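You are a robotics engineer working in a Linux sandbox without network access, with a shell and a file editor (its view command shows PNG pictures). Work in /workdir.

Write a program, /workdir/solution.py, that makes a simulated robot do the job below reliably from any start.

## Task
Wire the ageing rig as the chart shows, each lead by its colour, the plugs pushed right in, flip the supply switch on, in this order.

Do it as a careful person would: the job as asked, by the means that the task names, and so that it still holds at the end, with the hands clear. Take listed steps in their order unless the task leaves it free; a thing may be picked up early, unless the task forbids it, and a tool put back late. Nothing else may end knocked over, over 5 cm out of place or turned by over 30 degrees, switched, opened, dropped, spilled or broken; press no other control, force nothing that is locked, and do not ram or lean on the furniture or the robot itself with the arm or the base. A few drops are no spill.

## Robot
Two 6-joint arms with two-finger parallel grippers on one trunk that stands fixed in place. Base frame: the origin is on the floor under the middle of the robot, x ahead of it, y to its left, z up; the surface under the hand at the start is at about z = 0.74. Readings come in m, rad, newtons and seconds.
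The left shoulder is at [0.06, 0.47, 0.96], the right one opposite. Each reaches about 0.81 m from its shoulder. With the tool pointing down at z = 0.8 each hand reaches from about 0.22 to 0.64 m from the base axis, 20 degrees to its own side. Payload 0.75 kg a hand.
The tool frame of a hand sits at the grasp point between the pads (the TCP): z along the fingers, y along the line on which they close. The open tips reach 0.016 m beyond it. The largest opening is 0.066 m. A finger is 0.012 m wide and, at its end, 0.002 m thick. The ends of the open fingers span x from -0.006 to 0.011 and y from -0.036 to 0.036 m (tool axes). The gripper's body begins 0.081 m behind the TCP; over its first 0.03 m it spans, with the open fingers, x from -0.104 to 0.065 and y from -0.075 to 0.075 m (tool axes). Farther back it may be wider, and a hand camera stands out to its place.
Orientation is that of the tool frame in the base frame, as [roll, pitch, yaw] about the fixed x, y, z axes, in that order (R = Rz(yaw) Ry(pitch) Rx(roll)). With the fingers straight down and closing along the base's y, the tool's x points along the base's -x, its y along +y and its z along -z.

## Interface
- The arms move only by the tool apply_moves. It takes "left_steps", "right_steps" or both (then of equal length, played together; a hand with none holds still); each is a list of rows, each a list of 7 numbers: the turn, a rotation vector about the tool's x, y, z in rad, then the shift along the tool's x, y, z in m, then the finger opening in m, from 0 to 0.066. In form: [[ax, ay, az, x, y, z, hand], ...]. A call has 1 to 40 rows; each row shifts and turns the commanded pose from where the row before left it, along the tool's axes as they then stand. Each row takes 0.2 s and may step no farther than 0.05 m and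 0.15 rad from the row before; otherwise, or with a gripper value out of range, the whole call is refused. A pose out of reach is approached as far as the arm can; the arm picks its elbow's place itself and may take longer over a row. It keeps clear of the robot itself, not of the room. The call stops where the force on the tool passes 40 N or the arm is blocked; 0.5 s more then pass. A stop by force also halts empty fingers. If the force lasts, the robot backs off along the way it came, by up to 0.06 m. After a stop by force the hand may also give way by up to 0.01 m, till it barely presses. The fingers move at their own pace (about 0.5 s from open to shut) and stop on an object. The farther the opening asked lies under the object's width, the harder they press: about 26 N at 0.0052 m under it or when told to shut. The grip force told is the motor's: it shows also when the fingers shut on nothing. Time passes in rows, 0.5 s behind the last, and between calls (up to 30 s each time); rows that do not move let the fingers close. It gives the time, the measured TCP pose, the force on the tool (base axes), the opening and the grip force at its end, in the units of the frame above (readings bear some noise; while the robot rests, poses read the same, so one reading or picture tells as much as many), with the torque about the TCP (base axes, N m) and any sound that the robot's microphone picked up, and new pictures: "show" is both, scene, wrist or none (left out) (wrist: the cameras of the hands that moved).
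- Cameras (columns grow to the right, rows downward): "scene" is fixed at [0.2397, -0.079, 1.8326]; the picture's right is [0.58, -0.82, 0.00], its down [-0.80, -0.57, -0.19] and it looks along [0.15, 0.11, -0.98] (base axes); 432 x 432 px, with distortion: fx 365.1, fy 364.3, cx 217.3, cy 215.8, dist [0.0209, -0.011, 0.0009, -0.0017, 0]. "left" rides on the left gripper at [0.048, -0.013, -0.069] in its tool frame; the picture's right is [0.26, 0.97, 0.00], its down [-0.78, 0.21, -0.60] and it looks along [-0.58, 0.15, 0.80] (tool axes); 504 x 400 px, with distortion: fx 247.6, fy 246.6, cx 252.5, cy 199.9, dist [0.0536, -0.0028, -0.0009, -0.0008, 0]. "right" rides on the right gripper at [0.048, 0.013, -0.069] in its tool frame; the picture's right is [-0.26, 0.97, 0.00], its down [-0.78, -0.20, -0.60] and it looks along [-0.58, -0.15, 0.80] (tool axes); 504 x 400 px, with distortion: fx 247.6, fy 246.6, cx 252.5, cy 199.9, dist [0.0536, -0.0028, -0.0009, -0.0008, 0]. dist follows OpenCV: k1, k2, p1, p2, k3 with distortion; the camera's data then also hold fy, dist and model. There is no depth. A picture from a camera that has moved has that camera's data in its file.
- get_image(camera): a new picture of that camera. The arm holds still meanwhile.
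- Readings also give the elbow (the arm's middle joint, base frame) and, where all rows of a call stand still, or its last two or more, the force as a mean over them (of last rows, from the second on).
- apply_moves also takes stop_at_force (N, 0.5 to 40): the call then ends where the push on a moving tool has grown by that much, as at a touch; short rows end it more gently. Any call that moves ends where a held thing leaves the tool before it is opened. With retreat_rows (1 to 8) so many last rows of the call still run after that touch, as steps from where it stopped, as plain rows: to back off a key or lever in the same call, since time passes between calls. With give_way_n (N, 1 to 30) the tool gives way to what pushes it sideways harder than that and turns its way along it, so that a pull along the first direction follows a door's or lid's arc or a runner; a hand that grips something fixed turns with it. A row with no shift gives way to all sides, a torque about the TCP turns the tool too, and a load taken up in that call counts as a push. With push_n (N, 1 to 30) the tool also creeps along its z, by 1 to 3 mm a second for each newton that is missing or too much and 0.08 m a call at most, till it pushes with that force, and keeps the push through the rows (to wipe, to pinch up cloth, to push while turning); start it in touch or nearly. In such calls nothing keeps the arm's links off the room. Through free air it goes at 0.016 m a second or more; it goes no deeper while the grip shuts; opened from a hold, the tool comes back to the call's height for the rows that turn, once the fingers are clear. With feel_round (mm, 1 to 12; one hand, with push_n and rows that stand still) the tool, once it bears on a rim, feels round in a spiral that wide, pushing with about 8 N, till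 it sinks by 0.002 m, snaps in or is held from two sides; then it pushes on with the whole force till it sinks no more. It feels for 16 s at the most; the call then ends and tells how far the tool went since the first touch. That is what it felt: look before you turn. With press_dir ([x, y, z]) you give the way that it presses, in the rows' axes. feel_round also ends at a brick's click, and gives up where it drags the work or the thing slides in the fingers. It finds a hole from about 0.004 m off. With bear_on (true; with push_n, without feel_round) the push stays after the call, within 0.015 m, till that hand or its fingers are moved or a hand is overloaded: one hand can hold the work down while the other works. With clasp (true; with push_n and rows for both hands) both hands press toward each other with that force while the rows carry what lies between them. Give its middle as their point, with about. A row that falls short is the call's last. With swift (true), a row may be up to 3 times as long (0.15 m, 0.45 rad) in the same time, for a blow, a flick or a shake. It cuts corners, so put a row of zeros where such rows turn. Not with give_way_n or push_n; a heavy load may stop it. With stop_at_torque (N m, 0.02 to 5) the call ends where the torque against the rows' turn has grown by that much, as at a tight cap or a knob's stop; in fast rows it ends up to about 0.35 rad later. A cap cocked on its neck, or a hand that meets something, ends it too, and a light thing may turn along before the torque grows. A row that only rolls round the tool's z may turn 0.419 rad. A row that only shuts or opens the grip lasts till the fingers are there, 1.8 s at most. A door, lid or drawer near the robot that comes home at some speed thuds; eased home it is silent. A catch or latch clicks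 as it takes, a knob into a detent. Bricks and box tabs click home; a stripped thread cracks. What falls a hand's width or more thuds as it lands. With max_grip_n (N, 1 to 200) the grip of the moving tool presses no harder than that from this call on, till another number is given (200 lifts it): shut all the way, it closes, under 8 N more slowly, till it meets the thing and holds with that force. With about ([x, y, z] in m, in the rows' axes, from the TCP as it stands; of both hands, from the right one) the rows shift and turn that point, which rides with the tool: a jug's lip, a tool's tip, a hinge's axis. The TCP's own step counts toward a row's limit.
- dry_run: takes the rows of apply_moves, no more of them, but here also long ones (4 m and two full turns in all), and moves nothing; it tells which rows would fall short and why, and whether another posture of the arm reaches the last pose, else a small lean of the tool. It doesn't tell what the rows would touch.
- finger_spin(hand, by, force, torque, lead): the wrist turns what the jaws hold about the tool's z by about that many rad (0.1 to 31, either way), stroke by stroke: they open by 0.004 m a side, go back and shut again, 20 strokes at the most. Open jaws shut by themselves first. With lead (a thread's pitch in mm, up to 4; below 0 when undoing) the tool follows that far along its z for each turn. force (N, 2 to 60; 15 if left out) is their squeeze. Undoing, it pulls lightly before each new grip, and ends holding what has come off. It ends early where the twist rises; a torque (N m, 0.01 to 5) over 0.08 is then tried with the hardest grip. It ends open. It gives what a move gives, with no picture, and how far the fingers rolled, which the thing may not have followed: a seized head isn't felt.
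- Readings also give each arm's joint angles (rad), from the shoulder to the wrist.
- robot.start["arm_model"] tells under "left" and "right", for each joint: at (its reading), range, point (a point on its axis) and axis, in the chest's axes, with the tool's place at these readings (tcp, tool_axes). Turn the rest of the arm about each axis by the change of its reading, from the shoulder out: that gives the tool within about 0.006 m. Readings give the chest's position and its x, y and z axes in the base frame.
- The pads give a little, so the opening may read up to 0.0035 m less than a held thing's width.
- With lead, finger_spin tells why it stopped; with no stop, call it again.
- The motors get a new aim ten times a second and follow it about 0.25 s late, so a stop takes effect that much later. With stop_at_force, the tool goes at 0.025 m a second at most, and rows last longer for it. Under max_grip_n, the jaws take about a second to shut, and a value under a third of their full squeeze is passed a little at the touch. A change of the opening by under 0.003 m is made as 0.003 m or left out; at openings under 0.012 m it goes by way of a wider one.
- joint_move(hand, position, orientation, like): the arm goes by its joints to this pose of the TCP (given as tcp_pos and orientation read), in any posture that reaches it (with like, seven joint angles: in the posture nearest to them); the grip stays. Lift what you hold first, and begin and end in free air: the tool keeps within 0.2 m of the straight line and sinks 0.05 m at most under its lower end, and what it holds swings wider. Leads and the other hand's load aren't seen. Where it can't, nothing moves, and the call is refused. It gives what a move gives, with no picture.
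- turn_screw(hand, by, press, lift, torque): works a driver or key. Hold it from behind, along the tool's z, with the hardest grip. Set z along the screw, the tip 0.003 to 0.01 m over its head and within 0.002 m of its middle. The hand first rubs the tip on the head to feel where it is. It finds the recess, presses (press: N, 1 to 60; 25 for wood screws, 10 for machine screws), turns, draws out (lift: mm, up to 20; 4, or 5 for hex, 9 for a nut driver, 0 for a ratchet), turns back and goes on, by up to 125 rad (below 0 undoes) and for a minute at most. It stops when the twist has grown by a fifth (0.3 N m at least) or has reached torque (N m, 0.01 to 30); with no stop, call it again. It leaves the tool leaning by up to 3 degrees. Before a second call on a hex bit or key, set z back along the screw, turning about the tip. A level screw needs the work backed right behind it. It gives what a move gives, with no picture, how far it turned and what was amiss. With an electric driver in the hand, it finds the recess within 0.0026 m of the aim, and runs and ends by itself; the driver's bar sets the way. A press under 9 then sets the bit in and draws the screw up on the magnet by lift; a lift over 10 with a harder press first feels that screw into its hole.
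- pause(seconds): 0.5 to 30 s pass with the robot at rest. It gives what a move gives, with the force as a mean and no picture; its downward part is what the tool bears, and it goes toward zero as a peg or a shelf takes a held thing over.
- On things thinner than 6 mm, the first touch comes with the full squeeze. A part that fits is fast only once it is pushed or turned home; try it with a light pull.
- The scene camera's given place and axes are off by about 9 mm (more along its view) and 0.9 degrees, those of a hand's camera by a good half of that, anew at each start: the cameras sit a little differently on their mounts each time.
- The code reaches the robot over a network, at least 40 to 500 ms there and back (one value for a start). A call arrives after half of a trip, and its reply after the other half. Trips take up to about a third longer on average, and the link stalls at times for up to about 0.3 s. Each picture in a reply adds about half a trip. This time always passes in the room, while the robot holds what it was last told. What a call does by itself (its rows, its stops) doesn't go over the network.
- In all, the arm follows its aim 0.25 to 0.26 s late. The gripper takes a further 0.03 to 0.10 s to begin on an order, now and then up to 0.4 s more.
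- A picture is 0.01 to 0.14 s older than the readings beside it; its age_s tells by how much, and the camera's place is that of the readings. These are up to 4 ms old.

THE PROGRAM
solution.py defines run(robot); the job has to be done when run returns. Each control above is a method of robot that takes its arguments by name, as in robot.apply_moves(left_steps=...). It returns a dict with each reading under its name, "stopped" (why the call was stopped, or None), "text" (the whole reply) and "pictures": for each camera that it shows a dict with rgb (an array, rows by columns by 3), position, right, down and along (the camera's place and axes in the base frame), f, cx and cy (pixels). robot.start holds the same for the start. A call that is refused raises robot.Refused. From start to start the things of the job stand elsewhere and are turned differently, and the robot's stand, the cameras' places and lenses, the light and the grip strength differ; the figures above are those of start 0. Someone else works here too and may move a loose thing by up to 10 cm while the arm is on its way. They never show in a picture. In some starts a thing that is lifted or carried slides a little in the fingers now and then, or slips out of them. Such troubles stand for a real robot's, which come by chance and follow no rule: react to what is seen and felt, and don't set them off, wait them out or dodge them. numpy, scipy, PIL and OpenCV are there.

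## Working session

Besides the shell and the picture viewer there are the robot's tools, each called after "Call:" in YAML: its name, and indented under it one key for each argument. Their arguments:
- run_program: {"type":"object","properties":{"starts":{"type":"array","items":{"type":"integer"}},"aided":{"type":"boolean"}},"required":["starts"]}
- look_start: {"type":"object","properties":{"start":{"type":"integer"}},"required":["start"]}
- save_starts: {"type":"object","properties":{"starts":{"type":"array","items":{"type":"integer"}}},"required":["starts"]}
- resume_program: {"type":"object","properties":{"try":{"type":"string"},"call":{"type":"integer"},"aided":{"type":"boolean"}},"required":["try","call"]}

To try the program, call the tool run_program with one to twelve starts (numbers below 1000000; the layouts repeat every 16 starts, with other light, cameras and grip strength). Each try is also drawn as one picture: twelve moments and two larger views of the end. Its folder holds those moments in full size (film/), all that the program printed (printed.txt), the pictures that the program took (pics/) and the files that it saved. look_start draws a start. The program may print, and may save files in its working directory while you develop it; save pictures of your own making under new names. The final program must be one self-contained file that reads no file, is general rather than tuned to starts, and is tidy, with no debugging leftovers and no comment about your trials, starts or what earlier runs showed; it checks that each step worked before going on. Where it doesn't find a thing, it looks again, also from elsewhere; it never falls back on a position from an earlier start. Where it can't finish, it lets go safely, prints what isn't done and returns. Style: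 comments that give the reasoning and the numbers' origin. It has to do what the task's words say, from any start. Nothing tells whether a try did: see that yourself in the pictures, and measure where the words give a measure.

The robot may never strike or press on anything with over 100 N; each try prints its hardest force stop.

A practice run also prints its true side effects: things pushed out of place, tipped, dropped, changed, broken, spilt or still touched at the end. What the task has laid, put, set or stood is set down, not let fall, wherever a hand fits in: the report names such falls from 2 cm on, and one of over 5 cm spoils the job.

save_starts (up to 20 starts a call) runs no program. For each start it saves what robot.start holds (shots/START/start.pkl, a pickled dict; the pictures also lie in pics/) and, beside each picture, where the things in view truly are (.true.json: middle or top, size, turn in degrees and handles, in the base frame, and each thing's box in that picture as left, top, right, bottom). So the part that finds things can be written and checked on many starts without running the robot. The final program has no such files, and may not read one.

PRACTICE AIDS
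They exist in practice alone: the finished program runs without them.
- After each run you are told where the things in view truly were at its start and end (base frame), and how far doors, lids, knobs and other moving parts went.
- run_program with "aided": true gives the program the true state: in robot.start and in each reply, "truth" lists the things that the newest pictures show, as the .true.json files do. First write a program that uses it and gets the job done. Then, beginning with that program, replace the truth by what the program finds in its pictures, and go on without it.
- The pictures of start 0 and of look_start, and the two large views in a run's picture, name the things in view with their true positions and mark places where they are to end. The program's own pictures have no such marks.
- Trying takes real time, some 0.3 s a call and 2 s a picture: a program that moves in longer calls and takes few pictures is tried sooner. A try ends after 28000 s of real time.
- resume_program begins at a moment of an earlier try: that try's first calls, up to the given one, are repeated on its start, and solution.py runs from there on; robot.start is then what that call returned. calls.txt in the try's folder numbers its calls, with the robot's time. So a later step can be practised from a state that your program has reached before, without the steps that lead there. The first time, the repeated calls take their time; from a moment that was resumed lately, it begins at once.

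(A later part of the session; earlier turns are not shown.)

View /workdir/v/a.png

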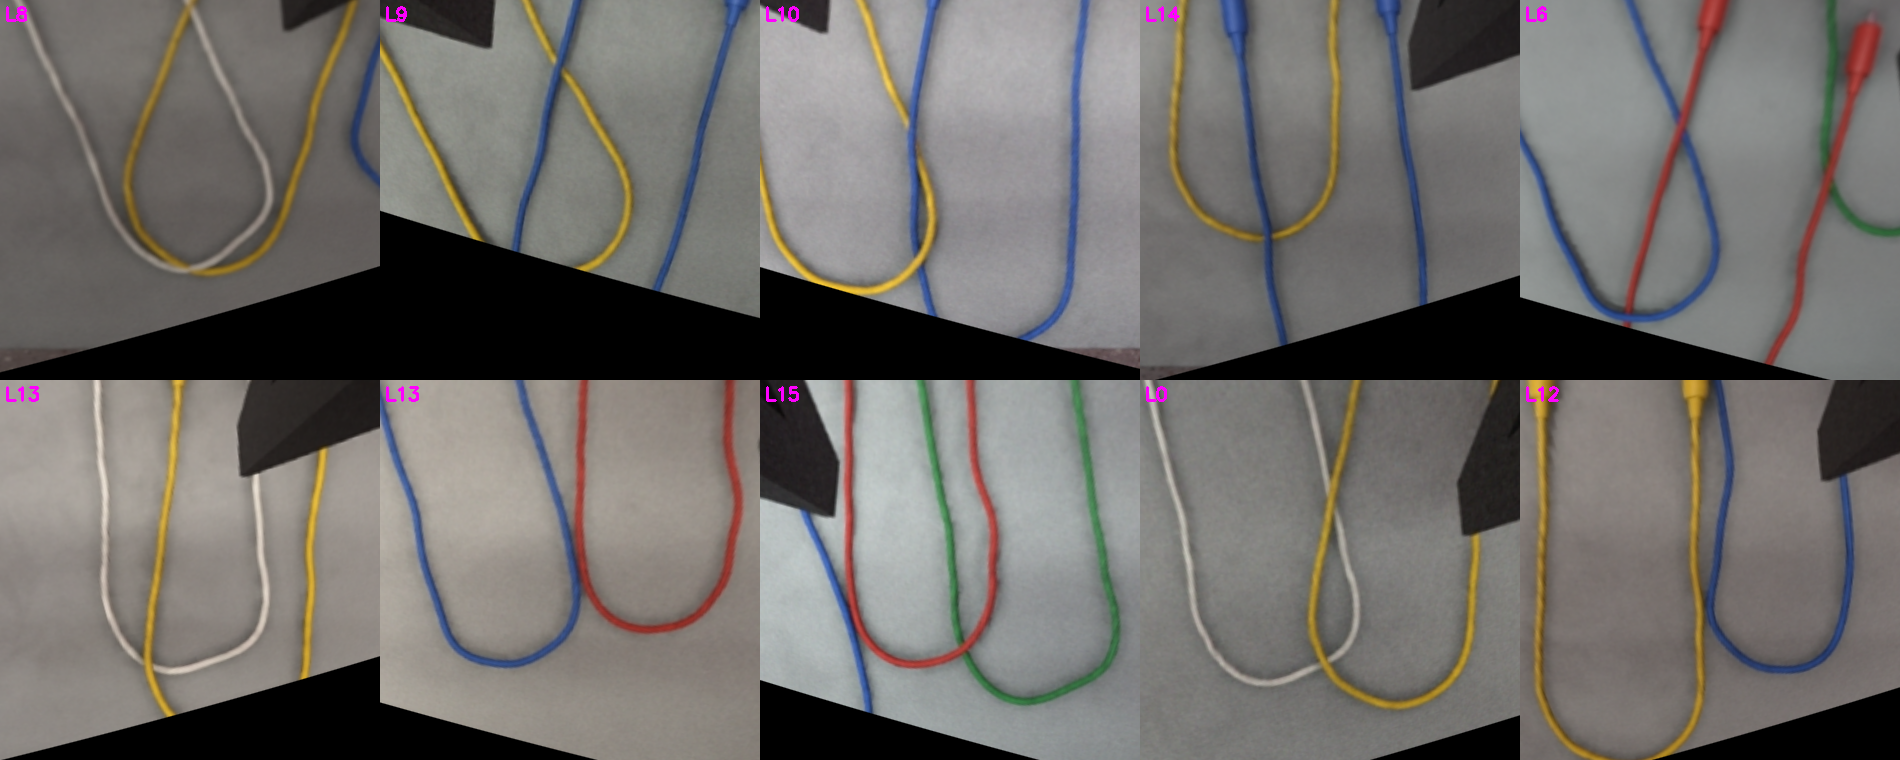

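```bash
cd /workdir && wc -l src/*.py && cat src/10_head.py src/60_plan.py
```

```text
  126 src/10_head.py
  246 src/20_arm.py
  158 src/30_rig.py
   50 src/40_see.py
  225 src/50_leads.py
  217 src/60_plan.py
  540 src/70_job.py
 1562 total
"""Wire the ageing rig as its chart shows, then switch its supply on.

The motors' readings are millimetres and degrees off, while a socket takes a pin only within
about 2 mm. So each arm first finds the rig's labelled sockets and calibrates itself on them.
All later work is done in the rig's frame: the origin lies on the table under socket IN,
x points into the sockets, y to the left and z up. Lengths are in m, angles in rad unless
they are called degrees.
"""
import functools
import itertools
from collections import Counter

import cv2
import numpy as np
from numpy.linalg import inv, norm
from scipy.sparse.csgraph import dijkstra
from scipy.spatial.transform import Rotation

MM = 1e-3
X, Y, Z = np.eye(3)

# From the robot's description.
TABLE_HEIGHT = 0.74
WIDE_OPEN = 0.066
TURNING_JOINTS = [0, 1, 3, 4, 5, 6]  # the third of the seven readings is always zero

# Measured on the arm, from the shoulder out: how far friction makes each joint trail its
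# aim when it turns forth or back, and its stiffness in N m / rad.
LAG_FORTH = np.array([1.5, 7, 9, 2, 3, 3]) * 1e-3
LAG_BACK = np.array([-2.5, -22, -6, -2, -3, -3]) * 1e-3
STIFFNESS = np.array([73, 250, 300, 57, 105, 20])
# The corners of a shut finger in the tool frame, measured in the hand camera's pictures.
# The heel is the lowest point of a hand that tilts.
FINGER = MM * np.array([[8, 0, 16], [-2, 0, 16], [8, 2, 16], [-2, 2, 16],
                        [31, 0, -52], [-16, 0, -52], [31, 27, -52], [-16, 27, -52]])
FINGER_HEEL = FINGER[0]

# The rig's own dimensions, measured in pictures: each socket's place along the front, and
# the width and height of the label that stands 22 mm above it (mm).
RIG = {"OUT": (135, 34, 11.5), "IN": (0, 18.5, 15),
       "1": (-54, 10, 15), "2": (-96, 10.5, 15), "3": (-138, 11, 15), "4": (-180, 11.5, 15),
       "A": (-296, 14.5, 15), "B": (-352, 13.5, 15), "C": (-408, 14.5, 15), "D": (-464, 13.5, 15)}
SOCKET_HEIGHT = 36 * MM
SOCKETS = {name: np.array([0, size[0] * MM, SOCKET_HEIGHT]) for name, size in RIG.items()}


class Stuck(Exception):
    """A step that the job depends on cannot be done."""


# ---------------------------------------------------------------- geometry

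def frame(at, axes=np.eye(3)):
    """The 4 x 4 pose with this origin and these axes (also for stacks of them)."""
    pose = np.zeros(np.shape(at)[:-1] + (4, 4))
    pose[..., :3, :3], pose[..., :3, 3], pose[..., 3, 3] = axes, at, 1
    return pose


def twist(step):
    """The pose given by a shift and a rotation vector."""
    step = np.asarray(step, float)
    axes = Rotation.from_rotvec(step[..., 3:].reshape(-1, 3)).as_matrix()
    return frame(step[..., :3], axes.reshape(step.shape[:-1] + (3, 3)))


def gap(a, b):
    """Shift and rotation vector that take pose a to pose b, in the outer axes."""
    return np.r_[b[:3, 3] - a[:3, 3], Rotation.from_matrix(b[:3, :3] @ a[:3, :3].T).as_rotvec()]


def apart(a, b):
    return norm((a - b)[:3, 3])


def shifted(pose, shift, turn=(0, 0, 0)):
    return frame(pose[:3, 3] + shift, Rotation.from_rotvec(turn).as_matrix() @ pose[:3, :3])


def carry(pose, points):
    return points @ pose[:3, :3].T + pose[:3, 3]


def heading(degrees):
    return np.array([np.cos(np.radians(degrees)), np.sin(np.radians(degrees)), 0])


def posture(at, yaw=0, tilt=0, roll=0):
    """A hand's pose, in degrees from fingers-down: tilt points the fingers forward."""
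    turn = Rotation.from_euler("ZXY", [yaw, roll, -tilt], degrees=True).as_matrix()
    return frame(at, turn @ np.diag([-1.0, 1, -1]))


def between(a, b, step, turn=0.12):
    """Evenly spaced poses after a, up to b."""
    way = gap(a, b)
    count = int(max(norm(way[:3]) / step, norm(way[3:]) / turn)) + 1
    return [shifted(a, way[:3] * k / count, way[3:] * k / count) for k in range(1, count + 1)]


def grid(corner, across, down, columns, rows):
    """The points of a flat raster in space, to rectify a picture on."""
    return corner + np.arange(columns)[:, None] * across + np.arange(rows)[:, None, None] * down


def block(*ranges):
    """The corners of a block, from its ranges in mm along x, y and z."""
    return MM * np.array(list(itertools.product(*ranges)))


def grown(mask, margin):
    return cv2.dilate(mask.astype(np.uint8), np.ones((2 * margin + 1,) * 2, np.uint8)) > 0


def robust_fit(misfit, x, rounds):
    """Gauss-Newton that discounts outliers. Both x and the misfits count in standard
    deviations, so a unit prior pulls x to zero. misfit takes a stack of candidates."""
    probes = np.vstack([np.zeros(len(x)), 1e-4 * np.eye(len(x))])
    for _ in range(rounds):
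        values = misfit(x + probes)
        error, slope = values[0], (values[1:] - values[0]) / 1e-4
        weighted = slope / (1 + (error / max(2.5, 3 * np.median(abs(error)))) ** 2)
        x = x - np.linalg.solve(weighted @ slope.T + np.eye(len(x)), weighted @ error + x)
    return x


# ---------------------------------------------------------------- planning grips and places

def lattice(corners, counts):
    """Points all through a solid with eight corners, given in block()'s order."""
    shares = np.array(list(itertools.product(*(np.linspace(0, 1, count) for count in counts))))
    weights = np.prod(abs(shares[:, None] - list(itertools.product((1, 0), repeat=3))), axis=2)
    return weights @ corners


# The gripper's body from the robot's description, its camera, and a finger, in the tool frame.
HAND_POINTS = np.r_[lattice(block((-104, 65), (-75, 75), (-81, -111)), (9, 9, 2)),
                    lattice(block((30, 70), (-30, 30), (-64, -81)), (3, 3, 2))]
FINGER_POINTS = lattice(FINGER, (9, 3, 5))
# What the hand keeps out of, with some mm to spare: the boxes, the lamps that stand on the
# last one, and the chart behind them.
KEEP_OUT = [block((-3, 90), (-505, 195), (-50, 76)), block((58, 90), (-485, -275), (0, 156)),
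            block((98, 500), (-900, 900), (0, 900))]


def has_room(hand, opening, taken):
    """Whether the hand keeps clear of the rig, the plugs in it and, but for its fingers, the table."""
    body = carry(hand, HAND_POINTS)
    finger = FINGER_POINTS + opening / 2 * Y
    points = np.r_[body, carry(hand, finger), carry(hand, finger * [1, -1, 1])]
    solids = KEEP_OUT + [SOCKETS[socket] + block((-38, 0), (-9, 9), (-50, 9)) for socket in taken]
    return body[:, 2].min() > 30 * MM and not any(
        ((points > solid[0]) & (points < solid[-1])).all(axis=1).any() for solid in solids)


def hand_at(arm, handle, tilt, roll, opening, clearance):
    """The hand's pose with its fingers' ends astride a handle (a plug or a piece of cable) and
    their lowest corner this far above the table. Positive roll leans it toward its shoulder."""
    hand = posture(np.zeros(3), bearing(handle[:3, 0]), tilt, -arm.sign * roll)
    ends = carry(hand, np.r_[FINGER[:2] + opening / 2 * Y, FINGER[:2] - opening / 2 * Y])
    place = carry(handle, -MM * X) - ends.mean(axis=0)
    return shifted(hand, [place[0], place[1], clearance - ends[:, 2].min()])


def hand_when_home(arm, socket, hold, spare=0.04):
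    """The hand's pose at which a plug with this pose in it is home, or None where the arm
    cannot take that. A round plug may go in rolled, which lengthens the arm's reach."""
    options = []
    for roll in (0, 10, -10, 20, 30):
        hand = seated(socket) @ twist([0, 0, 0, np.radians(-arm.sign * roll), 0, 0]) @ inv(hold)
        ease = arm.ease(hand)
        if ease > spare and has_room(hand, 2 * PLUG_RADIUS, []):
            options.append((min(ease, 0.2) - 0.004 * abs(roll), hand))
    return max(options, key=lambda option: option[0])[1] if options else None


TILTS = (22, 18, 30)  # degrees; they keep the gripper's body off the lamps when a plug goes in


def hand_on_socket(arm, socket):
    """The hand's pose on a plug that is home in this socket, or None where the arm doesn't reach it."""
    plug = lying((0, 0), 0)
    hands = (hand_when_home(arm, socket, held(hand_at(arm, plug, tilt, 0, 0, MM), plug)) for tilt in TILTS)
    return next((hand for hand in hands if hand is not None), None)


def grips(arm, handle, opening, taken, clearance=1.2 * MM, tilts=TILTS, rolls=(0, 10, -10)):
    """The hand's poses that can take a handle from above, the best first."""
    for tilt, roll in itertools.product(tilts, rolls):
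        hand = hand_at(arm, handle, tilt, roll, opening, clearance)
        if can_come_down(arm, hand, opening, taken):
            yield hand


def any_grips(arm, handle, opening, taken, clearance):
    """The grips that serve merely to move a handle: the hand may lean more and face either way."""
    return [hand for turn in (0, np.pi) for hand in grips(
        arm, shifted(handle, 0, turn * Z), opening, taken, clearance, (22, 8, -10, -25), (0, 15, -15))]


def can_come_down(arm, hand, opening, taken):
    return has_room(hand, opening, taken) and arm.ease(hand) > 0 and arm.ease(shifted(hand, 0.05 * Z)) > -0.05


def grip_to_insert(arm, plug, socket, opening, taken):
    """A grip on a loose plug that also serves to push it into its socket, or None."""
    return next((hand for hand in grips(arm, plug, opening, taken)
                 if hand_when_home(arm, socket, held(hand, plug)) is not None), None)


def held(hand, plug):
    """A plug's pose in a hand that has shut on it: the fingers centre and align it."""
    hold = inv(hand) @ plug
    axis = hold[:3, 0] * [1, 0, 1] / norm(hold[[0, 2], 0])
    return frame(hold[:3, 3] * [1, 0, 1], np.c_[axis, Y, np.cross(axis, Y)])


def within_reach(arm, plug):
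    """A quick test: no grip is farther than 0.67 m from under the shoulder."""
    return norm(arm.toward_shoulder(plug[:3, 3])[:2]) <= 0.67


LEAD_LENGTH = 0.41  # between the plugs' sleeves
LEAD_SPAN = 0.37    # it is too stiff to be pulled straighter than this


class Surroundings:
    """A loose plug with the cable behind it and all other parts of leads near it."""

    def __init__(self, survey, colour, plug):
        self.survey, self.plug = survey, plug
        self.middle = np.minimum(plug[:3, 3], [-0.125, 1, 1])  # no lead lies beyond the rig's front
        points, indices = survey.cloud(self.middle)
        own = indices == COLOURS.index(colour)
        self.tail = trace_tail(plug, points[own & (points[:, 2] < 40 * MM)])
        # What is higher hangs over the plug, unless two views see it just in line with the plug.
        in_line = sum(self.covers(eye + (points - eye) * (eye[2] - 5 * MM) / (eye[2] - points[:, 2:]))
                      for eye in (sight.view.eye[:3, 3] for sight in survey.sights))
        self.others = points[~(own & (self.covers(points) | (in_line >= 2)))]

    def covers(self, points):
        """Which points lie on the plug or its cable. Their heights are only good to some 12 mm."""
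        inside = (abs(carry(inv(self.plug), points) + [0.005, 0, 0.008]) < [0.025, 0.01, 0.02]).all(axis=1)
        for piece in self.tail:
            inside |= (abs(carry(inv(piece), points) + [0, 0, 0.008]) < [0.008, 0.006, 0.02]).all(axis=1)
        return inside

    def room_beside(self, handle, half_length, above=-1.0):
        """How far to either side of a handle no other lead lies or hangs."""
        points = abs(carry(inv(handle), self.others[self.others[:, 2] > above]))
        return np.sort(np.r_[points[points[:, 0] < half_length, 1], [0.05] * 3])[2]  # two may be stray

    def opening_for(self, handle):
        """The widest useful opening at which the fingers' ends (12 by 2 mm) come down freely. A
        lead that came between them would be carried along and pulled out of its socket."""
        return min(2 * (self.room_beside(handle, 9 * MM) - 2.5 * MM), 24 * MM)

    def way_out(self):
        """How far the plug has to be drawn back before it is lifted, to leave behind what lies on its nose."""
        return (22 if self.room_beside(self.plug @ frame(17 * MM * X), 9 * MM) < 8 * MM else 6) * MM

    def places(self, handle, drawback, least, most=np.inf):
        """Poses to lay the plug down in, the best first: free of other leads, facing the rig, and with a
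        short way for the handle, though between two lengths. drawback adds to a pose's cost, which counts in m."""
        options = []
        for x, y, degrees in itertools.product(np.arange(-0.235, -0.06, 0.015), np.arange(-0.5, 0.2, 0.015),
                                               range(-75, 76, 15)):
            place = lying((x, y), degrees)
            moved = place @ inv(self.plug) @ handle
            if apart(handle, moved) > most or (cost := drawback(place)) == np.inf:
                continue
            way = gap(handle, moved)
            length = norm(way[:2])
            # The cable swings about a point some 0.13 m behind the plug. Any other turn springs back.
            swing = np.arctan(carry(inv(self.plug), place[:3, 3])[1] / 0.13)
            cost += length + 3 * max(least - length, 0) + 0.08 * abs(way[5] - swing) + 0.0002 * abs(degrees)
            if norm(place[:3, 3] - self.middle) < 0.12 and self.survey.shows(place):
                path = lying(handle[:3, 3] + way[:3] / 2, bearing(way))
                cost -= 8 * min(self.room_beside(place, 28 * MM), 26 * MM)
                cost += 8 * max(8 * MM - self.room_beside(path, length / 2, above=12 * MM), 0)
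            else:
                cost -= 8 * 14 * MM  # unseen ground counts as fairly free
            options.append((cost, place))
        return [place for _, place in sorted(options, key=lambda option: option[0])]


def hauls(survey, colour, anchor):
    """Ways to draw a lead's loose end out from under other leads, the best first: a free piece of its
    cable, the opening to take it with, and places to bring it to. Its other end is at socket anchor."""
    course = survey.course(colour, anchor)
    pieces = [lying(course[k:k + 9].mean(axis=0), bearing(course[k] - course[k + 8])) for k in range(0, len(course) - 8, 2)]
    lengths = np.cumsum([0] + [apart(a, b) for a, b in zip(pieces, pieces[1:])])
    for piece, length in zip(pieces, lengths):
        opening = min(2 * (survey.room_beside(colour, piece) - 3 * MM), 24 * MM)
        # The views are from afar, so the fingers need some play.
        if opening > 18 * MM and length < 0.6 * lengths[-1]:
            here, bend = piece[:3, 3], carry(piece, 0.04 * X)
            tether = max(0.85 * (lengths[-1] - length), norm(here - SOCKETS[anchor]))
            spots = grid(np.array([-0.27, here[1] - 0.2, here[2]]), 0.02 * Y, 0.02 * X, 21, 7).reshape(-1, 3)
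            spots = spots[norm(spots - SOCKETS[anchor], axis=1) < tether]
            # The plug trails the cable, and should get as far as the free piece, facing the rig.
            lacking = np.maximum(length + 0.06 - norm(spots - bend, axis=1), 0)
            costs = norm(spots - here, axis=1) + 3 * lacking + 0.001 * abs(bearing((bend - spots).T))
            yield piece, opening, [lying(spot, bearing(bend - spot)) for spot in spots[costs.argsort()[:10]]]


# ---------------------------------------------------------------- the order of the plugs
#
# A lead that is laid over another's loose plug traps it: once that plug is carried out over the
# top, the two cables are wound round each other and get too short. So the leads are laid one at
# a time, and the ground that each will enclose is cleared of other plugs first.

@functools.cache
def bow(ends):
    """The outline (in mm) of the ground that a lead between two sockets encloses. This cubic curve
    matches the cable to within 15 mm."""
    a, b = (carry(seated(end), -23 * MM * X) for end in ends)
    bulge = 0.6 * np.sqrt(max(LEAD_LENGTH ** 2 - norm(a - b) ** 2, 0.01))
    t = np.linspace(0, 1, 30)[:, None]
    cable = a + t * t * (3 - 2 * t) * (b - a) - 3 * t * (1 - t) * bulge * X
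    return (np.vstack([SOCKETS[ends[0]], cable, SOCKETS[ends[1]]])[:, :2] / MM).astype(np.float32)


def enclosed(plug, leads, margin=15 * MM):
    """Whether a plug lies in the bow of one of these leads, or within a margin of it."""
    return any(cv2.pointPolygonTest(bow(ends), plug[:2, 3] / MM, True) * MM > -margin for ends in leads)


def laying_order(chart):
    """Each lead's two sockets. The supply's lead comes first, as its neighbours would drag it
    far off; then the widest, whose bow is the shallowest and the soonest cleared."""
    leads = [tuple(socket for socket in SOCKETS if chart[socket] == colour) for colour in COLOURS]
    return sorted(leads, key=lambda ends: ("OUT" not in ends, -norm(SOCKETS[ends[0]] - SOCKETS[ends[1]])))


def strain(socket, plug, mate, other_plug):
    """What speaks against a lead's first end going to this socket. A lead that is laid across
    itself curls up, and one that is spread wide drags its other plug about."""
    span = SOCKETS[socket] - other_plug[:3, 3]
    spread = span[1] * np.sign(SOCKETS[socket] - SOCKETS[mate])[1]
    return 3 * (spread < 0.02) + 5 * max(norm(span) - 0.28, 0) + 0.05 * norm(SOCKETS[socket] - plug[:3, 3])
```

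```bash
cd /workdir && cat src/70_job.py
```

```text
# ---------------------------------------------------------------- handling plugs

class Mishap(Exception):
    """A step went wrong in a way that another try can mend."""


def go(arm, *goals, **options):
    if not arm.move(*goals, **options):
        raise Mishap(f"a move fell short ({arm.reply['stopped'] or 'out of reach'})")


def risen(arm, height=0.1):
    """The hand's pose, raised till its fingers are above all leads."""
    hand = arm.hand()
    return shifted(hand, max(height - hand[2, 3], 0) * Z)


def lower(arm, hand):
    """Come straight down to a pose. Each move corrects the one before, to within 1 mm."""
    for height in (18, 5, 0):
        go(arm, shifted(hand, height * MM * Z), step=0.012)
    if apart(arm.hand(), hand) > MM:
        go(arm, hand)


def shut(arm, widths):
    """Shut the fingers, without leaning on the table, and check what they hold by its width."""
    arm.send([arm.q], grip=0, rest=3)
    if not widths[0] < arm.opening < widths[1]:
        raise Mishap(f"the fingers shut to {arm.opening / MM:.1f} mm")


PLUG_WIDTHS, CABLE_WIDTHS = (9.5 * MM, 13.5 * MM), (0.7 * MM, 6 * MM)
CARRY_HEIGHT = 54 * MM  # passes over the seated plugs' cables, yet a slip is a fall of under 5 cm


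def lift_out(arm, plug, back):
    """Draw the plug that was just taken back along the table, and lift it to be carried."""
    backed = shifted(arm.hand(), -back * plug[:3, 0])
    go(arm, shifted(backed, 5 * MM * Z), shifted(backed, (CARRY_HEIGHT - PLUG_RADIUS) * Z), step=0.012)


def lay_down(arm, hand):
    """Carry what is held on a level to above this pose of the hand, set it down and let go."""
    go(arm, shifted(hand, (arm.hand() - hand)[2, 3] * Z), step=0.02)
    go(arm, shifted(hand, 6 * MM * Z), step=0.015)
    go(arm, shifted(hand, 1.5 * MM * Z))
    let_go(arm)


def let_go(arm):
    """Open only as far as needed, so as not to catch a neighbour, and rise clear. Fingers that
    are held back by a lead come down again and turn to unwind it."""
    arm.send([arm.q], grip=max(arm.opening + 8 * MM, 14 * MM), rest=2)
    low = arm.hand()
    for turn in (0, 0.7, -0.7, 1.4, -1.4):
        hand = shifted(low, 3 * MM * Z, turn * Z)
        if turn == 0 or has_room(hand, arm.grip, []):
            if arm.move(hand, shifted(hand, max(0.1 - hand[2, 3], 0) * Z), step=0.02):
                return


def push(arm, goal, point, direction, forces):
    """Press along the straight line through the hand's pose goal, at a point, and tell whether
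    something snapped. Each step is a force (N) and a radius by which the aim circles. The joints
    are springs, so each is aimed ahead by its share of the load; plain moves would press askew."""
    free = np.where(np.linalg.solve(arm.jacobian(arm.q), np.r_[direction, 0, 0, 0]) > 0, LAG_FORTH, LAG_BACK)
    trim = 0.0  # makes up for the hand's rising under the load

    def aim(force, aside=0.0):
        hand = arm.hand()
        depth = (hand - goal)[:3, 3] @ direction + MM
        q = arm.joints_for(shifted(goal, depth * direction + trim * Z + aside), arm.q)
        if q is None:
            raise Mishap("the push leads out of reach")
        ahead, across = (arm.jacobian(q).T @ np.r_[way, np.cross(point - hand[:3, 3], way)]
                         for way in (direction, np.cross(Z, direction)))
        torques = force * ahead
        # Beyond 8 N m the first joint trails so far that the robot takes the arm for blocked.
        # The rest of the force is then applied along the arm.
        torques -= across * (torques[0] - np.clip(torques[0], -8, 8)) / across[0]
        return q + free + torques / STIFFNESS

    snapped = False
    for force, radius in forces:
        target = aim(force)
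        circle = [aim(force, radius * (0.6 * np.sin(angle) * Y - np.cos(angle) * Z))
                  for angle in np.radians(range(0, 361, 45)) if radius]
        done = arm.send([(arm.q + arm.lag + target) / 2, *circle, target], rest=1)
        snapped |= arm.heard("snap")
        note("push", force, radius, gap(goal, arm.hand()) * 1e3, arm.force)
        if not done or snapped and force >= 15:  # under less, a plug stops short of its seat after the snap
            break
        if force > 3:
            trim = np.clip(trim - 0.5 * (arm.hand() - goal)[2, 3], -3 * MM, 3 * MM)
    arm.send([arm.q + arm.lag / 2, arm.q], rest=1)
    return snapped or arm.heard("snap")


# Plugs snap home at 15 to 20 N. The first steps are gentle, to let the pin centre itself.
PLUG_PUSH = [(force, 0) for force in (3, 6, 10, 15, 19, 22)]
WRIGGLE = [(18, 2 * MM), (21, 3.5 * MM)]


def insert(arm, socket, colour, hold, tries):
    """Carry the held plug to its socket and push it in."""
    home, hand = hand_when_home(arm, socket, hold), arm.hand()
    if home is None:
        raise Mishap("this grip doesn't reach the socket")
    go(arm, shifted(hand, min(-0.085 - hand[0, 3], 0) * X),
       shifted(home, -0.065 * X + (CARRY_HEIGHT - SOCKET_HEIGHT) * Z), step=0.025)

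    # The plug may have slid or tipped in the fingers, so measure how it sits now.
    view = arm.look(shifted(home, -0.045 * X + 4 * MM * Z), step=0.012)
    if arm.opening < PLUG_WIDTHS[0]:
        raise Mishap("the plug has slipped out of the fingers")
    sights, expected = [LeadView(view)], view.hand @ hold
    level, tipped = (fit_plug(sights, colour, expected, spread, in_hand=True)
                     for spread in ((1, 0.4, 1, 0, 0, 1), (1.5, 0.4, 2, 0, 8, 1)))
    # The freer fit gains this much contrast even on a plug that hasn't tipped.
    plug, contrast = tipped if tipped[1] - level[1] > (0.12 if colour == "white" else 0.03) else level
    slide = gap(expected, plug)
    note("hold", contrast, slide * 1e3, arm.opening)
    home = hand_when_home(arm, socket, held(view.hand, plug), spare=-0.03)
    if home is None or slide[0] < -5 * MM or contrast < 0.3:
        raise Mishap("the plug doesn't sit right in the fingers")

    # A pin that comes in high jams sooner than one that comes in low. A new try aims a little differently.
    home = shifted(home, (-0.3, 1, -1.3)[tries % 3] * MM * Z)
    for before in (9, 4, 0.5, -3):  # the hole's mouth is about 3 mm deep
        go(arm, shifted(home, -(PIN_LENGTH + before * MM) * X), step=0.008, rest=1)
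        note("enter", before, gap(home, arm.hand())[:3] * 1e3)
    if not push(arm, home, SOCKETS[socket], X, PLUG_PUSH + WRIGGLE):
        # A new grip gets home a plug that sticks, but one that is let go barely in falls out.
        if (home - arm.hand())[0, 3] > 0.45 * PIN_LENGTH:
            raise Mishap("the plug didn't go in")


def leave_socket(arm):
    arm.send([], grip=22 * MM, rest=3)
    arm.move(shifted(arm.hand(), -0.04 * arm.hand()[:3, 2]), step=0.02)


def standing_out(arm, socket, colour, aside):
    """How far a plug of this colour stands out of the socket beyond its seat; None if there is none."""
    above = max((posture(SOCKETS[socket] + [-0.035, aside, 0.06], 0, 15, -arm.sign * roll) for roll in (0, 10, 20, 30)),
                key=lambda hand: min(arm.ease(hand), 0.1))
    sight = LeadView(arm.look(risen(arm, 0.085), above, grip=WIDE_OPEN))
    fits = [fit_plug([sight], colour, shifted(seated(socket), -out * X), (2, 1, 0, 0, 0, 2)) for out in (0, 6 * MM)]
    plug, contrast = max(fits, key=lambda fit: fit[1])
    note("standing", socket, contrast, (seated(socket) - plug)[0, 3] * 1e3)
    if contrast < 0.25:  # an empty socket gives under 0.2
        return None
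    # The rear end sways with the cable, so measure where the nose's top ends against the black socket.
    nose = SOCKETS[socket] + min(plug[0, 3] + SHOULDER - 1.5 * MM, 0) * X + 5.2 * MM * Z
    strip = grid(nose - MM * (3 * X + 1.5 * Y), 0.1 * MM * X, 0.5 * MM * Y, 60, 7)
    brightness = sight.view.sample(strip).max(axis=2).mean(axis=0)
    drops = np.maximum(brightness[:-8] - brightness[8:], 0.01) ** 4
    out = 0.7 * MM - np.average(strip[0, 4:-4, 0], weights=drops)  # zero when home, to within 0.3 mm
    note("nose", socket, out * 1e3)
    return out


def press_home(arm, socket, out):
    """Take a plug that sticks part of the way in its socket, and push it the rest."""
    home = hand_on_socket(arm, socket)
    if home is None:
        raise Mishap("the socket is out of reach")
    hand = shifted(home, -out * X)
    go(arm, risen(arm), shifted(hand, 0.04 * Z), grip=22 * MM)
    lower(arm, hand)
    shut(arm, PLUG_WIDTHS)
    push(arm, home, SOCKETS[socket], X, PLUG_PUSH[1:] + WRIGGLE[:1])
    leave_socket(arm)


# ---------------------------------------------------------------- the supply switch

KNOB_HEIGHT, KNOB_TRAVEL = 80 * MM, 16 * MM


def find_knob(arm):
    """The middle of the red knob on the supply's top."""
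    top = grid(np.array([0.01, 0.1, KNOB_HEIGHT]), 0.5 * MM * Y, 0.5 * MM * X, 140, 120)
    for y, tilt in ((0.145, 25), (0.13, 30), (0.16, 20)):
        sight = LeadView(arm.look(risen(arm, 0.13), posture([-0.01, y, 0.14], 0, tilt), grip=WIDE_OPEN))
        red = (sight.label(top) == COLOURS.index("red")).astype(np.uint8)
        count, blobs, sizes, _ = cv2.connectedComponentsWithStats(red)
        areas = sizes[1:, cv2.CC_STAT_AREA] * 0.25
        note("knob", areas)
        if count > 1 and areas.max() > 80:  # mm2; the pilot lamp beside it is much smaller
            return top[blobs == 1 + areas.argmax()].mean(axis=0)
    raise Stuck("the supply switch was not found")


def switch_on(arm):
    """Slide the knob to its right, where the top says ON, with the inside of a finger."""
    for attempt in range(4):
        knob = find_knob(arm)
        note("knob", knob)
        # Its slot is centred over OUT. The picture is good to about 1 mm.
        if knob[1] < SOCKETS["OUT"][1] - KNOB_TRAVEL / 2 + (0.5 + attempt) * MM:
            return
        if attempt < 3:
            hand = shifted(hand_at(arm, frame(knob), 35, 0, 0, KNOB_HEIGHT - 4 * MM), -9 * MM * Y)
            try:
                go(arm, shifted(hand, 0.035 * Z), grip=40 * MM)
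                lower(arm, hand)
                go(arm, shifted(hand, -4 * MM * Y), step=2 * MM)
                # It clicks at 4 N, a little short of its end.
                push(arm, hand, knob, -Y, [(force, 0) for force in (1, 2, 3, 4, 5, 7, 9 + 2 * attempt)])
                arm.move(shifted(arm.hand(), 6 * MM * Y))
            except Mishap as mishap:
                print(f"supply switch: {mishap}")
    raise Stuck("the supply switch didn't go over")


# ---------------------------------------------------------------- the job

class Job:
    def __init__(self, robot):
        self.left, self.right = self.arms = Arm(robot, "left"), Arm(robot, "right")
        self.working = self.right  # the arm that isn't parked
        self.chart = {}
        self.done = set()                              # sockets with their plug right in
        self.loose = {colour: [] for colour in COLOURS}  # where loose plugs were last seen, the plainest first
        self.lookouts = itertools.cycle((-0.2, -0.26, -0.17))
        self.failures = Counter()  # of any step for a socket
        self.tries = Counter()     # to put its plug in
        self.in_doubt = False

    def park(self, arm):
        side = posture(np.array([0.3, 0.33 * arm.sign, 0.98]) - arm.origin, 0, -15)
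        return any(arm.move(risen(arm, 0.15), side, grip=WIDE_OPEN) for _ in range(2))

    def use(self, arm):
        """One arm works at a time while the other waits at its side."""
        if arm is not self.working:
            if not self.park(self.working):
                raise Stuck(f"the {self.working.side} arm doesn't get out of the way")
            self.working = arm
        return arm

    def by_nearness(self, point):
        return sorted(self.arms, key=lambda arm: norm(arm.toward_shoulder(point)))

    def mate(self, socket):
        return next(other for other, colour in self.chart.items() if colour == self.chart[socket] and other != socket)

    def open_ends(self, colour):
        return [socket for socket, its in self.chart.items() if its == colour and socket not in self.done]

    # ----- looking

    def remember(self, survey):
        """Note the loose plugs that a survey shows, and forget those that it shows to have moved."""
        found = {colour: survey.plugs(colour) for colour in COLOURS if self.open_ends(colour)}
        for colour, sightings in found.items():
            for _, plug in sightings:
                self.forget(colour, plug)
            known = sightings + [sighting for sighting in self.loose[colour] if not survey.shows(sighting[1])]
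            # A plug that is missed but hasn't turned up elsewhere may merely be covered.
            missed = [(0, plug) for _, plug in self.loose[colour] if survey.shows(plug)]
            lacking = max(len(self.open_ends(colour)) - len(known), 0)
            self.loose[colour] = sorted(known, key=lambda sighting: -sighting[0]) + missed[:lacking]
        return found

    def forget(self, colour, plug):
        self.loose[colour] = [sighting for sighting in self.loose[colour] if apart(sighting[1], plug) > 12 * MM]

    def overlook(self, arm, x=-0.2):
        """Look over this arm's half of the table. Gives the views."""
        spans = (-0.07, 0.04, 0.15) if arm is self.left else (-0.16, -0.25, -0.34, -0.43)
        self.use(arm)
        views = [arm.look(risen(arm), posture([x, y, 0.2], 0, -15), grip=WIDE_OPEN) for y in spans]
        self.remember(Survey(views, self.done))
        note("loose", {c: [(round(float(s), 2), p[:2, 3].round(3), round(bearing(p[:3, 0]))) for s, p in ps] for c, ps in self.loose.items()})
        return views

    def search(self):
        """Look over the whole table, from other places than the last time."""
        x = next(self.lookouts)
        arms = sorted(self.arms, key=lambda arm: arm is not self.working)
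        return [view for arm in arms for view in self.overlook(arm, x)]

    def survey(self, arm, plug, back):
        """Three views of a plug and its cable from above, 24 degrees apart and aimed at least this far
        back from the rig. They all lean toward the shoulder as far as the arm's reach requires."""
        spot = carry(plug, -0.02 * X)
        spot[0] = min(spot[0], -back)
        axis = heading(bearing(arm.toward_shoulder(spot)) + 90)
        hands = max(([shifted(posture(spot, 0, tilt, roll), 0, lean * axis) @ frame([0.015, 0, -0.135])
                      for tilt, roll in ((-10, 12), (-10, -12), (11, 0))] for lean in np.radians((0, 8, 16, 24, 32))),
                    key=lambda hands: min(0.03, *map(arm.ease, hands)))
        self.use(arm)
        return Survey([arm.look(risen(arm), hand, grip=WIDE_OPEN) for hand in hands], self.done)

    # ----- choosing

    def pairs(self):
        """The loose plug for each open socket, as far as known: a lead's left plug goes left."""
        plugs = {}
        for colour, sightings in self.loose.items():
            loose = [plug for _, plug in sightings]
            plugs.update(min((list(zip(sockets, loose)) for sockets in itertools.permutations(self.open_ends(colour))),
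                             key=lambda pairs: sum((SOCKETS[socket][1] - plug[1, 3]) ** 2 for socket, plug in pairs)))
        return plugs

    def choose(self):
        """The socket to work for next, its plug (None if that is nowhere to be seen), and the
        leads that have to be laid before it goes in."""
        plugs = self.pairs()
        # A lead with a plug that doesn't show waits: laying the others may uncover that.
        queue = sorted((ends for ends in laying_order(self.chart) if not self.done.issuperset(ends)),
                       key=lambda ends: (plugs.keys().isdisjoint(ends), not self.done.union(plugs).issuperset(ends)))
        left, right = (SOCKETS[end][1] for end in queue[0])
        spanned = {socket for socket in SOCKETS if right < SOCKETS[socket][1] < left}
        # What is cleared last lies on top, so that should be the lead that comes next.
        for turn in range(len(queue) - 1, 0, -1):
            for socket in sorted(plugs.keys() & queue[turn], key=lambda end: apart(plugs[end], seated(end))):
                if enclosed(plugs[socket], queue[:1]) and self.failures[socket] < 2:
                    # A lead that has to cross this one anyway may as well come out from under it.
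                    goes_in = spanned.intersection(queue[turn]) == {socket} and abs(plugs[socket][1, 3] - SOCKETS[socket][1]) < 0.1
                    return socket, plugs[socket], [] if goes_in and turn == 1 else queue[:turn]
        ends = [end for end in queue[0] if end in plugs]
        if len(ends) == 2:
            ends.sort(key=lambda end: strain(end, plugs[end], self.mate(end), plugs[self.mate(end)]))
        return (ends[0], plugs[ends[0]], []) if ends else (min(set(queue[0]) - self.done), None, [])

    # ----- wiring

    def take(self, arm, colour, plug, hand, opening, widths):
        """Grip a plug or its cable. A last look from just above, in the posture of the grip,
        corrects the aim and shows whether the plug is still there. Gives its pose."""
        view = arm.look(risen(arm), shifted(hand, 0.08 * Z), shifted(hand, 0.055 * Z), grip=opening)
        seen, contrast = fit_plug([LeadView(view)], colour, plug, (1.5, 1.5, 0, 0, 0, 2))
        note("take", contrast, gap(plug, seen) * 1e3)
        if widths is PLUG_WIDTHS:
            if contrast < 0.25 or apart(plug, seen) > 5 * MM:
                raise Mishap("the plug is no longer where it was")
            hand, plug = seen @ inv(plug) @ hand, seen
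        lower(arm, hand)
        note("down", gap(hand, arm.hand()) * 1e3, arm.force)
        shut(arm, widths)
        return plug

    def connect(self, socket, plug, before, moves):
        """One try to bring a plug into its socket or, where other leads or the arms' reach don't
        allow that, to a better place. If other leads come before it, it only has to get out of
        their way. Gives the plug's new pose if there is more to do or to check."""
        colour, tries = self.chart[socket], self.tries[socket]
        pushers = self.by_nearness(SOCKETS[socket])
        # The farther arm presses less well, so it doesn't get every try.
        if tries % 2 or hand_on_socket(pushers[1], socket) is None:
            del pushers[1]
        able = [arm for arm in pushers if grip_to_insert(arm, plug, socket, 20 * MM, []) is not None]
        near = [arm for arm in self.by_nearness(plug[:3, 3]) if arm.ease(posture(plug[:3, 3] - 0.03 * X, 0, 20)) > 0]
        arm = able[0] if able else near[self.failures[socket] % len(near)] if near else self.by_nearness(plug[:3, 3])[0]
        survey = self.survey(arm, plug, 0.12 if before else 0.07)
        found = [other for _, other in self.remember(survey)[colour] if apart(plug, other) < 35 * MM]
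        if not found:
            print(f"{colour} lead to {socket}: the plug isn't where it was seen")
            self.forget(colour, plug)
            if socket not in self.pairs():
                self.search()
            return self.pairs().get(socket)
        plug = min(found, key=lambda other: apart(plug, other))
        if before and not enclosed(plug, before):
            return None
        around = Surroundings(survey, colour, plug)
        opening = around.opening_for(plug)
        note("connect", socket, arm.side, plug[:3, 3], bearing(plug[:3, 0]), len(found), opening, len(around.tail))
        keep("around", around)
        hand = grip_to_insert(arm, plug, socket, opening, self.done) if arm in pushers and opening > 17 * MM else None
        if before or hand is None:
            return self.move_aside(arm, around, socket, lambda handle: self.places(
                arm, around, handle, socket, pushers, before, (15 + 10 * moves) * MM))

        self.tries[socket] += 1
        plug = self.take(arm, colour, plug, hand, opening, PLUG_WIDTHS)
        start = arm.hand()
        try:
            lift_out(arm, plug, around.way_out())
            insert(arm, socket, colour, held(start, shifted(plug, 0.5 * MM * Z)), tries)
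        except Mishap:
            if arm.opening > CABLE_WIDTHS[0]:
                backed = shifted(arm.hand(), min(-0.07 - arm.hand()[0, 3], 0) * X)
                arm.move(backed, shifted(backed, (CARRY_HEIGHT - PLUG_RADIUS + start[2, 3] - backed[2, 3]) * Z), step=0.012)
                lay_down(arm, shifted(start, 2 * MM * Z - around.way_out() * plug[:3, 0]))
            raise
        leave_socket(arm)
        self.forget(colour, plug)
        self.settle(socket, arm)
        return None

    def move_aside(self, arm, around, socket, places_for):
        """Take a plug, or else its cable, where the fingers find room, and lay it down in the best
        of the places for that handle which the arm reaches. Gives its new pose."""
        colour, plug = self.chart[socket], around.plug
        # Each handle with its width, the least opening that gets round it, and the fingers' height.
        handles = [(plug, PLUG_WIDTHS, 17 * MM, 1.2 * MM)] + [(piece, CABLE_WIDTHS, 13 * MM, 0) for piece in around.tail[1:]]
        for handle, widths, least, clearance in sorted(handles, key=lambda h: max(h[2] - around.opening_for(h[0]), 0)):
            opening = max(around.opening_for(handle), least)
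            # A gap that is too tight is risked only after other tries have failed.
            if opening - around.opening_for(handle) > (2 + 2 * self.failures[socket]) * MM:
                break
            hands = any_grips(arm, handle, opening, self.done, clearance)
            for place in places_for(handle) if hands else []:
                for hand in hands:
                    there = place @ inv(plug) @ hand
                    if can_come_down(arm, there, opening, self.done):
                        note("aside", widths, opening, gap(plug, handle), place[:3, 3], bearing(place[:3, 0]))
                        self.take(arm, colour, plug, hand, opening, widths)
                        if handle is plug:
                            lift_out(arm, plug, around.way_out())
                        else:  # a plug that is drawn by its cable stays low, to come out from under others
                            go(arm, shifted(hand, 10 * MM * Z))
                        lay_down(arm, there)
                        return place
        raise Mishap("no free grip on the plug or its cable is within reach")

    def places(self, arm, around, handle, socket, pushers, before, least):
        """Where an arm should lay a plug that it has by this handle, the best place first."""
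        mate, takers = self.mate(socket), pushers if handle is around.plug else [arm]
        laid = [ends for ends in laying_order(self.chart) if self.done.issuperset(ends)]

        def drawback(place):
            span = norm(carry(place, -SHOULDER * X) - carry(seated(mate), -SHOULDER * X))
            if (mate in self.done and span > LEAD_SPAN or enclosed(place, before, 30 * MM)
                    or not any(within_reach(taker, place) for taker in takers)):
                return np.inf
            return 0.1 * abs(place[1, 3] - SOCKETS[socket][1]) + 0.06 * enclosed(place, laid)

        def suits(place):
            """Whether a pusher reaches the plug there, even if it comes to rest 12 mm farther off."""
            return any(grip_to_insert(pusher, shifted(place, -pusher.sign * 12 * MM * Y), socket, 24 * MM, self.done)
                       is not None for pusher in pushers if within_reach(pusher, place))

        if handle is around.plug:
            return filter(suits, around.places(handle, drawback, least)[:400])
        # Fingers that draw a cable sweep through other leads, so they go only a short way. If no
        # pusher reaches the plug there, it is at least free to be carried on.
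        near = around.places(handle, drawback, least, 0.12 if before else 0.075)[:60]
        return itertools.chain(filter(suits, near), near)

    def haul(self, socket):
        """Draw a plug that can't be seen or taken out into the open by its cable. Gives its pose, if it shows then."""
        colour = self.chart[socket]
        for piece, opening, places in hauls(Survey(self.search(), self.done), colour, self.mate(socket)):
            arm = self.by_nearness(piece[:3, 3])[0]
            for place, hand in itertools.product(places, any_grips(arm, piece, opening, self.done, 0)):
                there = place @ inv(piece) @ hand
                if can_come_down(arm, there, opening, self.done):
                    note("haul", socket, arm.side, opening, piece[:3, 3], bearing(piece[:3, 0]), place[:3, 3], bearing(place[:3, 0]))
                    go(self.use(arm), risen(arm), shifted(hand, 0.06 * Z), grip=opening)
                    lower(arm, hand)
                    shut(arm, CABLE_WIDTHS)
                    self.loose[colour] = []
                    go(arm, shifted(hand, 20 * MM * Z))
                    lay_down(arm, there)
                    self.overlook(arm, -0.23)
                    return self.pairs().get(socket)
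        raise Mishap("no part of the cable lies free")

    def settle(self, socket, arm=None):
        """Look at a socket, push a plug that stands out of it right in, and note the outcome."""
        near = self.by_nearness(SOCKETS[socket])[0]
        self.done.discard(socket)
        tolerance = MM  # the catch takes about 1.5 mm before the seat
        for aside in MM * np.array([0, 12, -12, 0]):
            out = standing_out(self.use(arm or near), socket, self.chart[socket], aside)
            if out is not None and out < tolerance:
                self.done.add(socket)
                return
            if out is not None:
                arm, tolerance, self.in_doubt = self.use(near), 1.4 * MM, True
                press_home(arm, socket, out)
        raise Mishap(f"the plug isn't in socket {socket}")

    def attempt(self, socket, step, *arguments):
        try:
            return step(socket, *arguments)
        except Mishap as mishap:
            print(f"{self.chart[socket]} lead to {socket}: {mishap}")
            self.failures[socket] += 1
            if self.working.grip == 0:
                let_go(self.working)
            return None

    def inspect(self):
        """Look at every plug that was put in: work on one lead can tug another's plug loose
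        without a sound. If any had to be pressed, look again."""
        for _ in range(2):
            self.in_doubt = self.left.popped = self.right.popped = False
            for socket in sorted(self.done, key=lambda name: -self.working.sign * SOCKETS[name][1]):
                self.attempt(socket, self.settle)
            if not self.in_doubt:
                return

    def wire(self):
        tries = itertools.count()
        while len(self.done) < len(self.chart):
            if next(tries) == 45:
                raise Stuck("too many tries have failed")
            socket, plug, before = self.choose()
            note("choose", socket, before)
            if plug is None or self.failures[socket] % 3 == 2:
                self.failures[socket] += 1
                plug = self.attempt(socket, self.haul)
            for moves in range(4):
                if plug is not None:
                    plug = self.attempt(socket, self.connect, plug, before, moves)
            self.failures[socket] += plug is not None
            if self.left.popped or self.right.popped or len(self.done) == len(self.chart):
                self.inspect()
            elif not {socket, self.mate(socket)} <= self.done:
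                continue
            # A plug has come out, or a lead has been laid and may have shifted others.
            if len(self.done) < len(self.chart):
                self.search()

    def run(self):
        calibrate(self.use(self.left))
        self.chart = read_chart(self.left)
        self.overlook(self.left)
        calibrate(self.use(self.right))
        self.overlook(self.right)
        self.wire()
        switch_on(self.use(self.left))


def run(robot):
    job = Job(robot)
    try:
        job.run()
        print("All five leads are in as the chart shows, and the supply is on.")
    except (Stuck, robot.Refused) as reason:
        missing = ", ".join(socket for socket in SOCKETS if socket not in job.done) or "none"
        print(f"Not finished: {reason}. Sockets not wired: {missing}. The supply is not switched on.")
    job.park(job.working)
```

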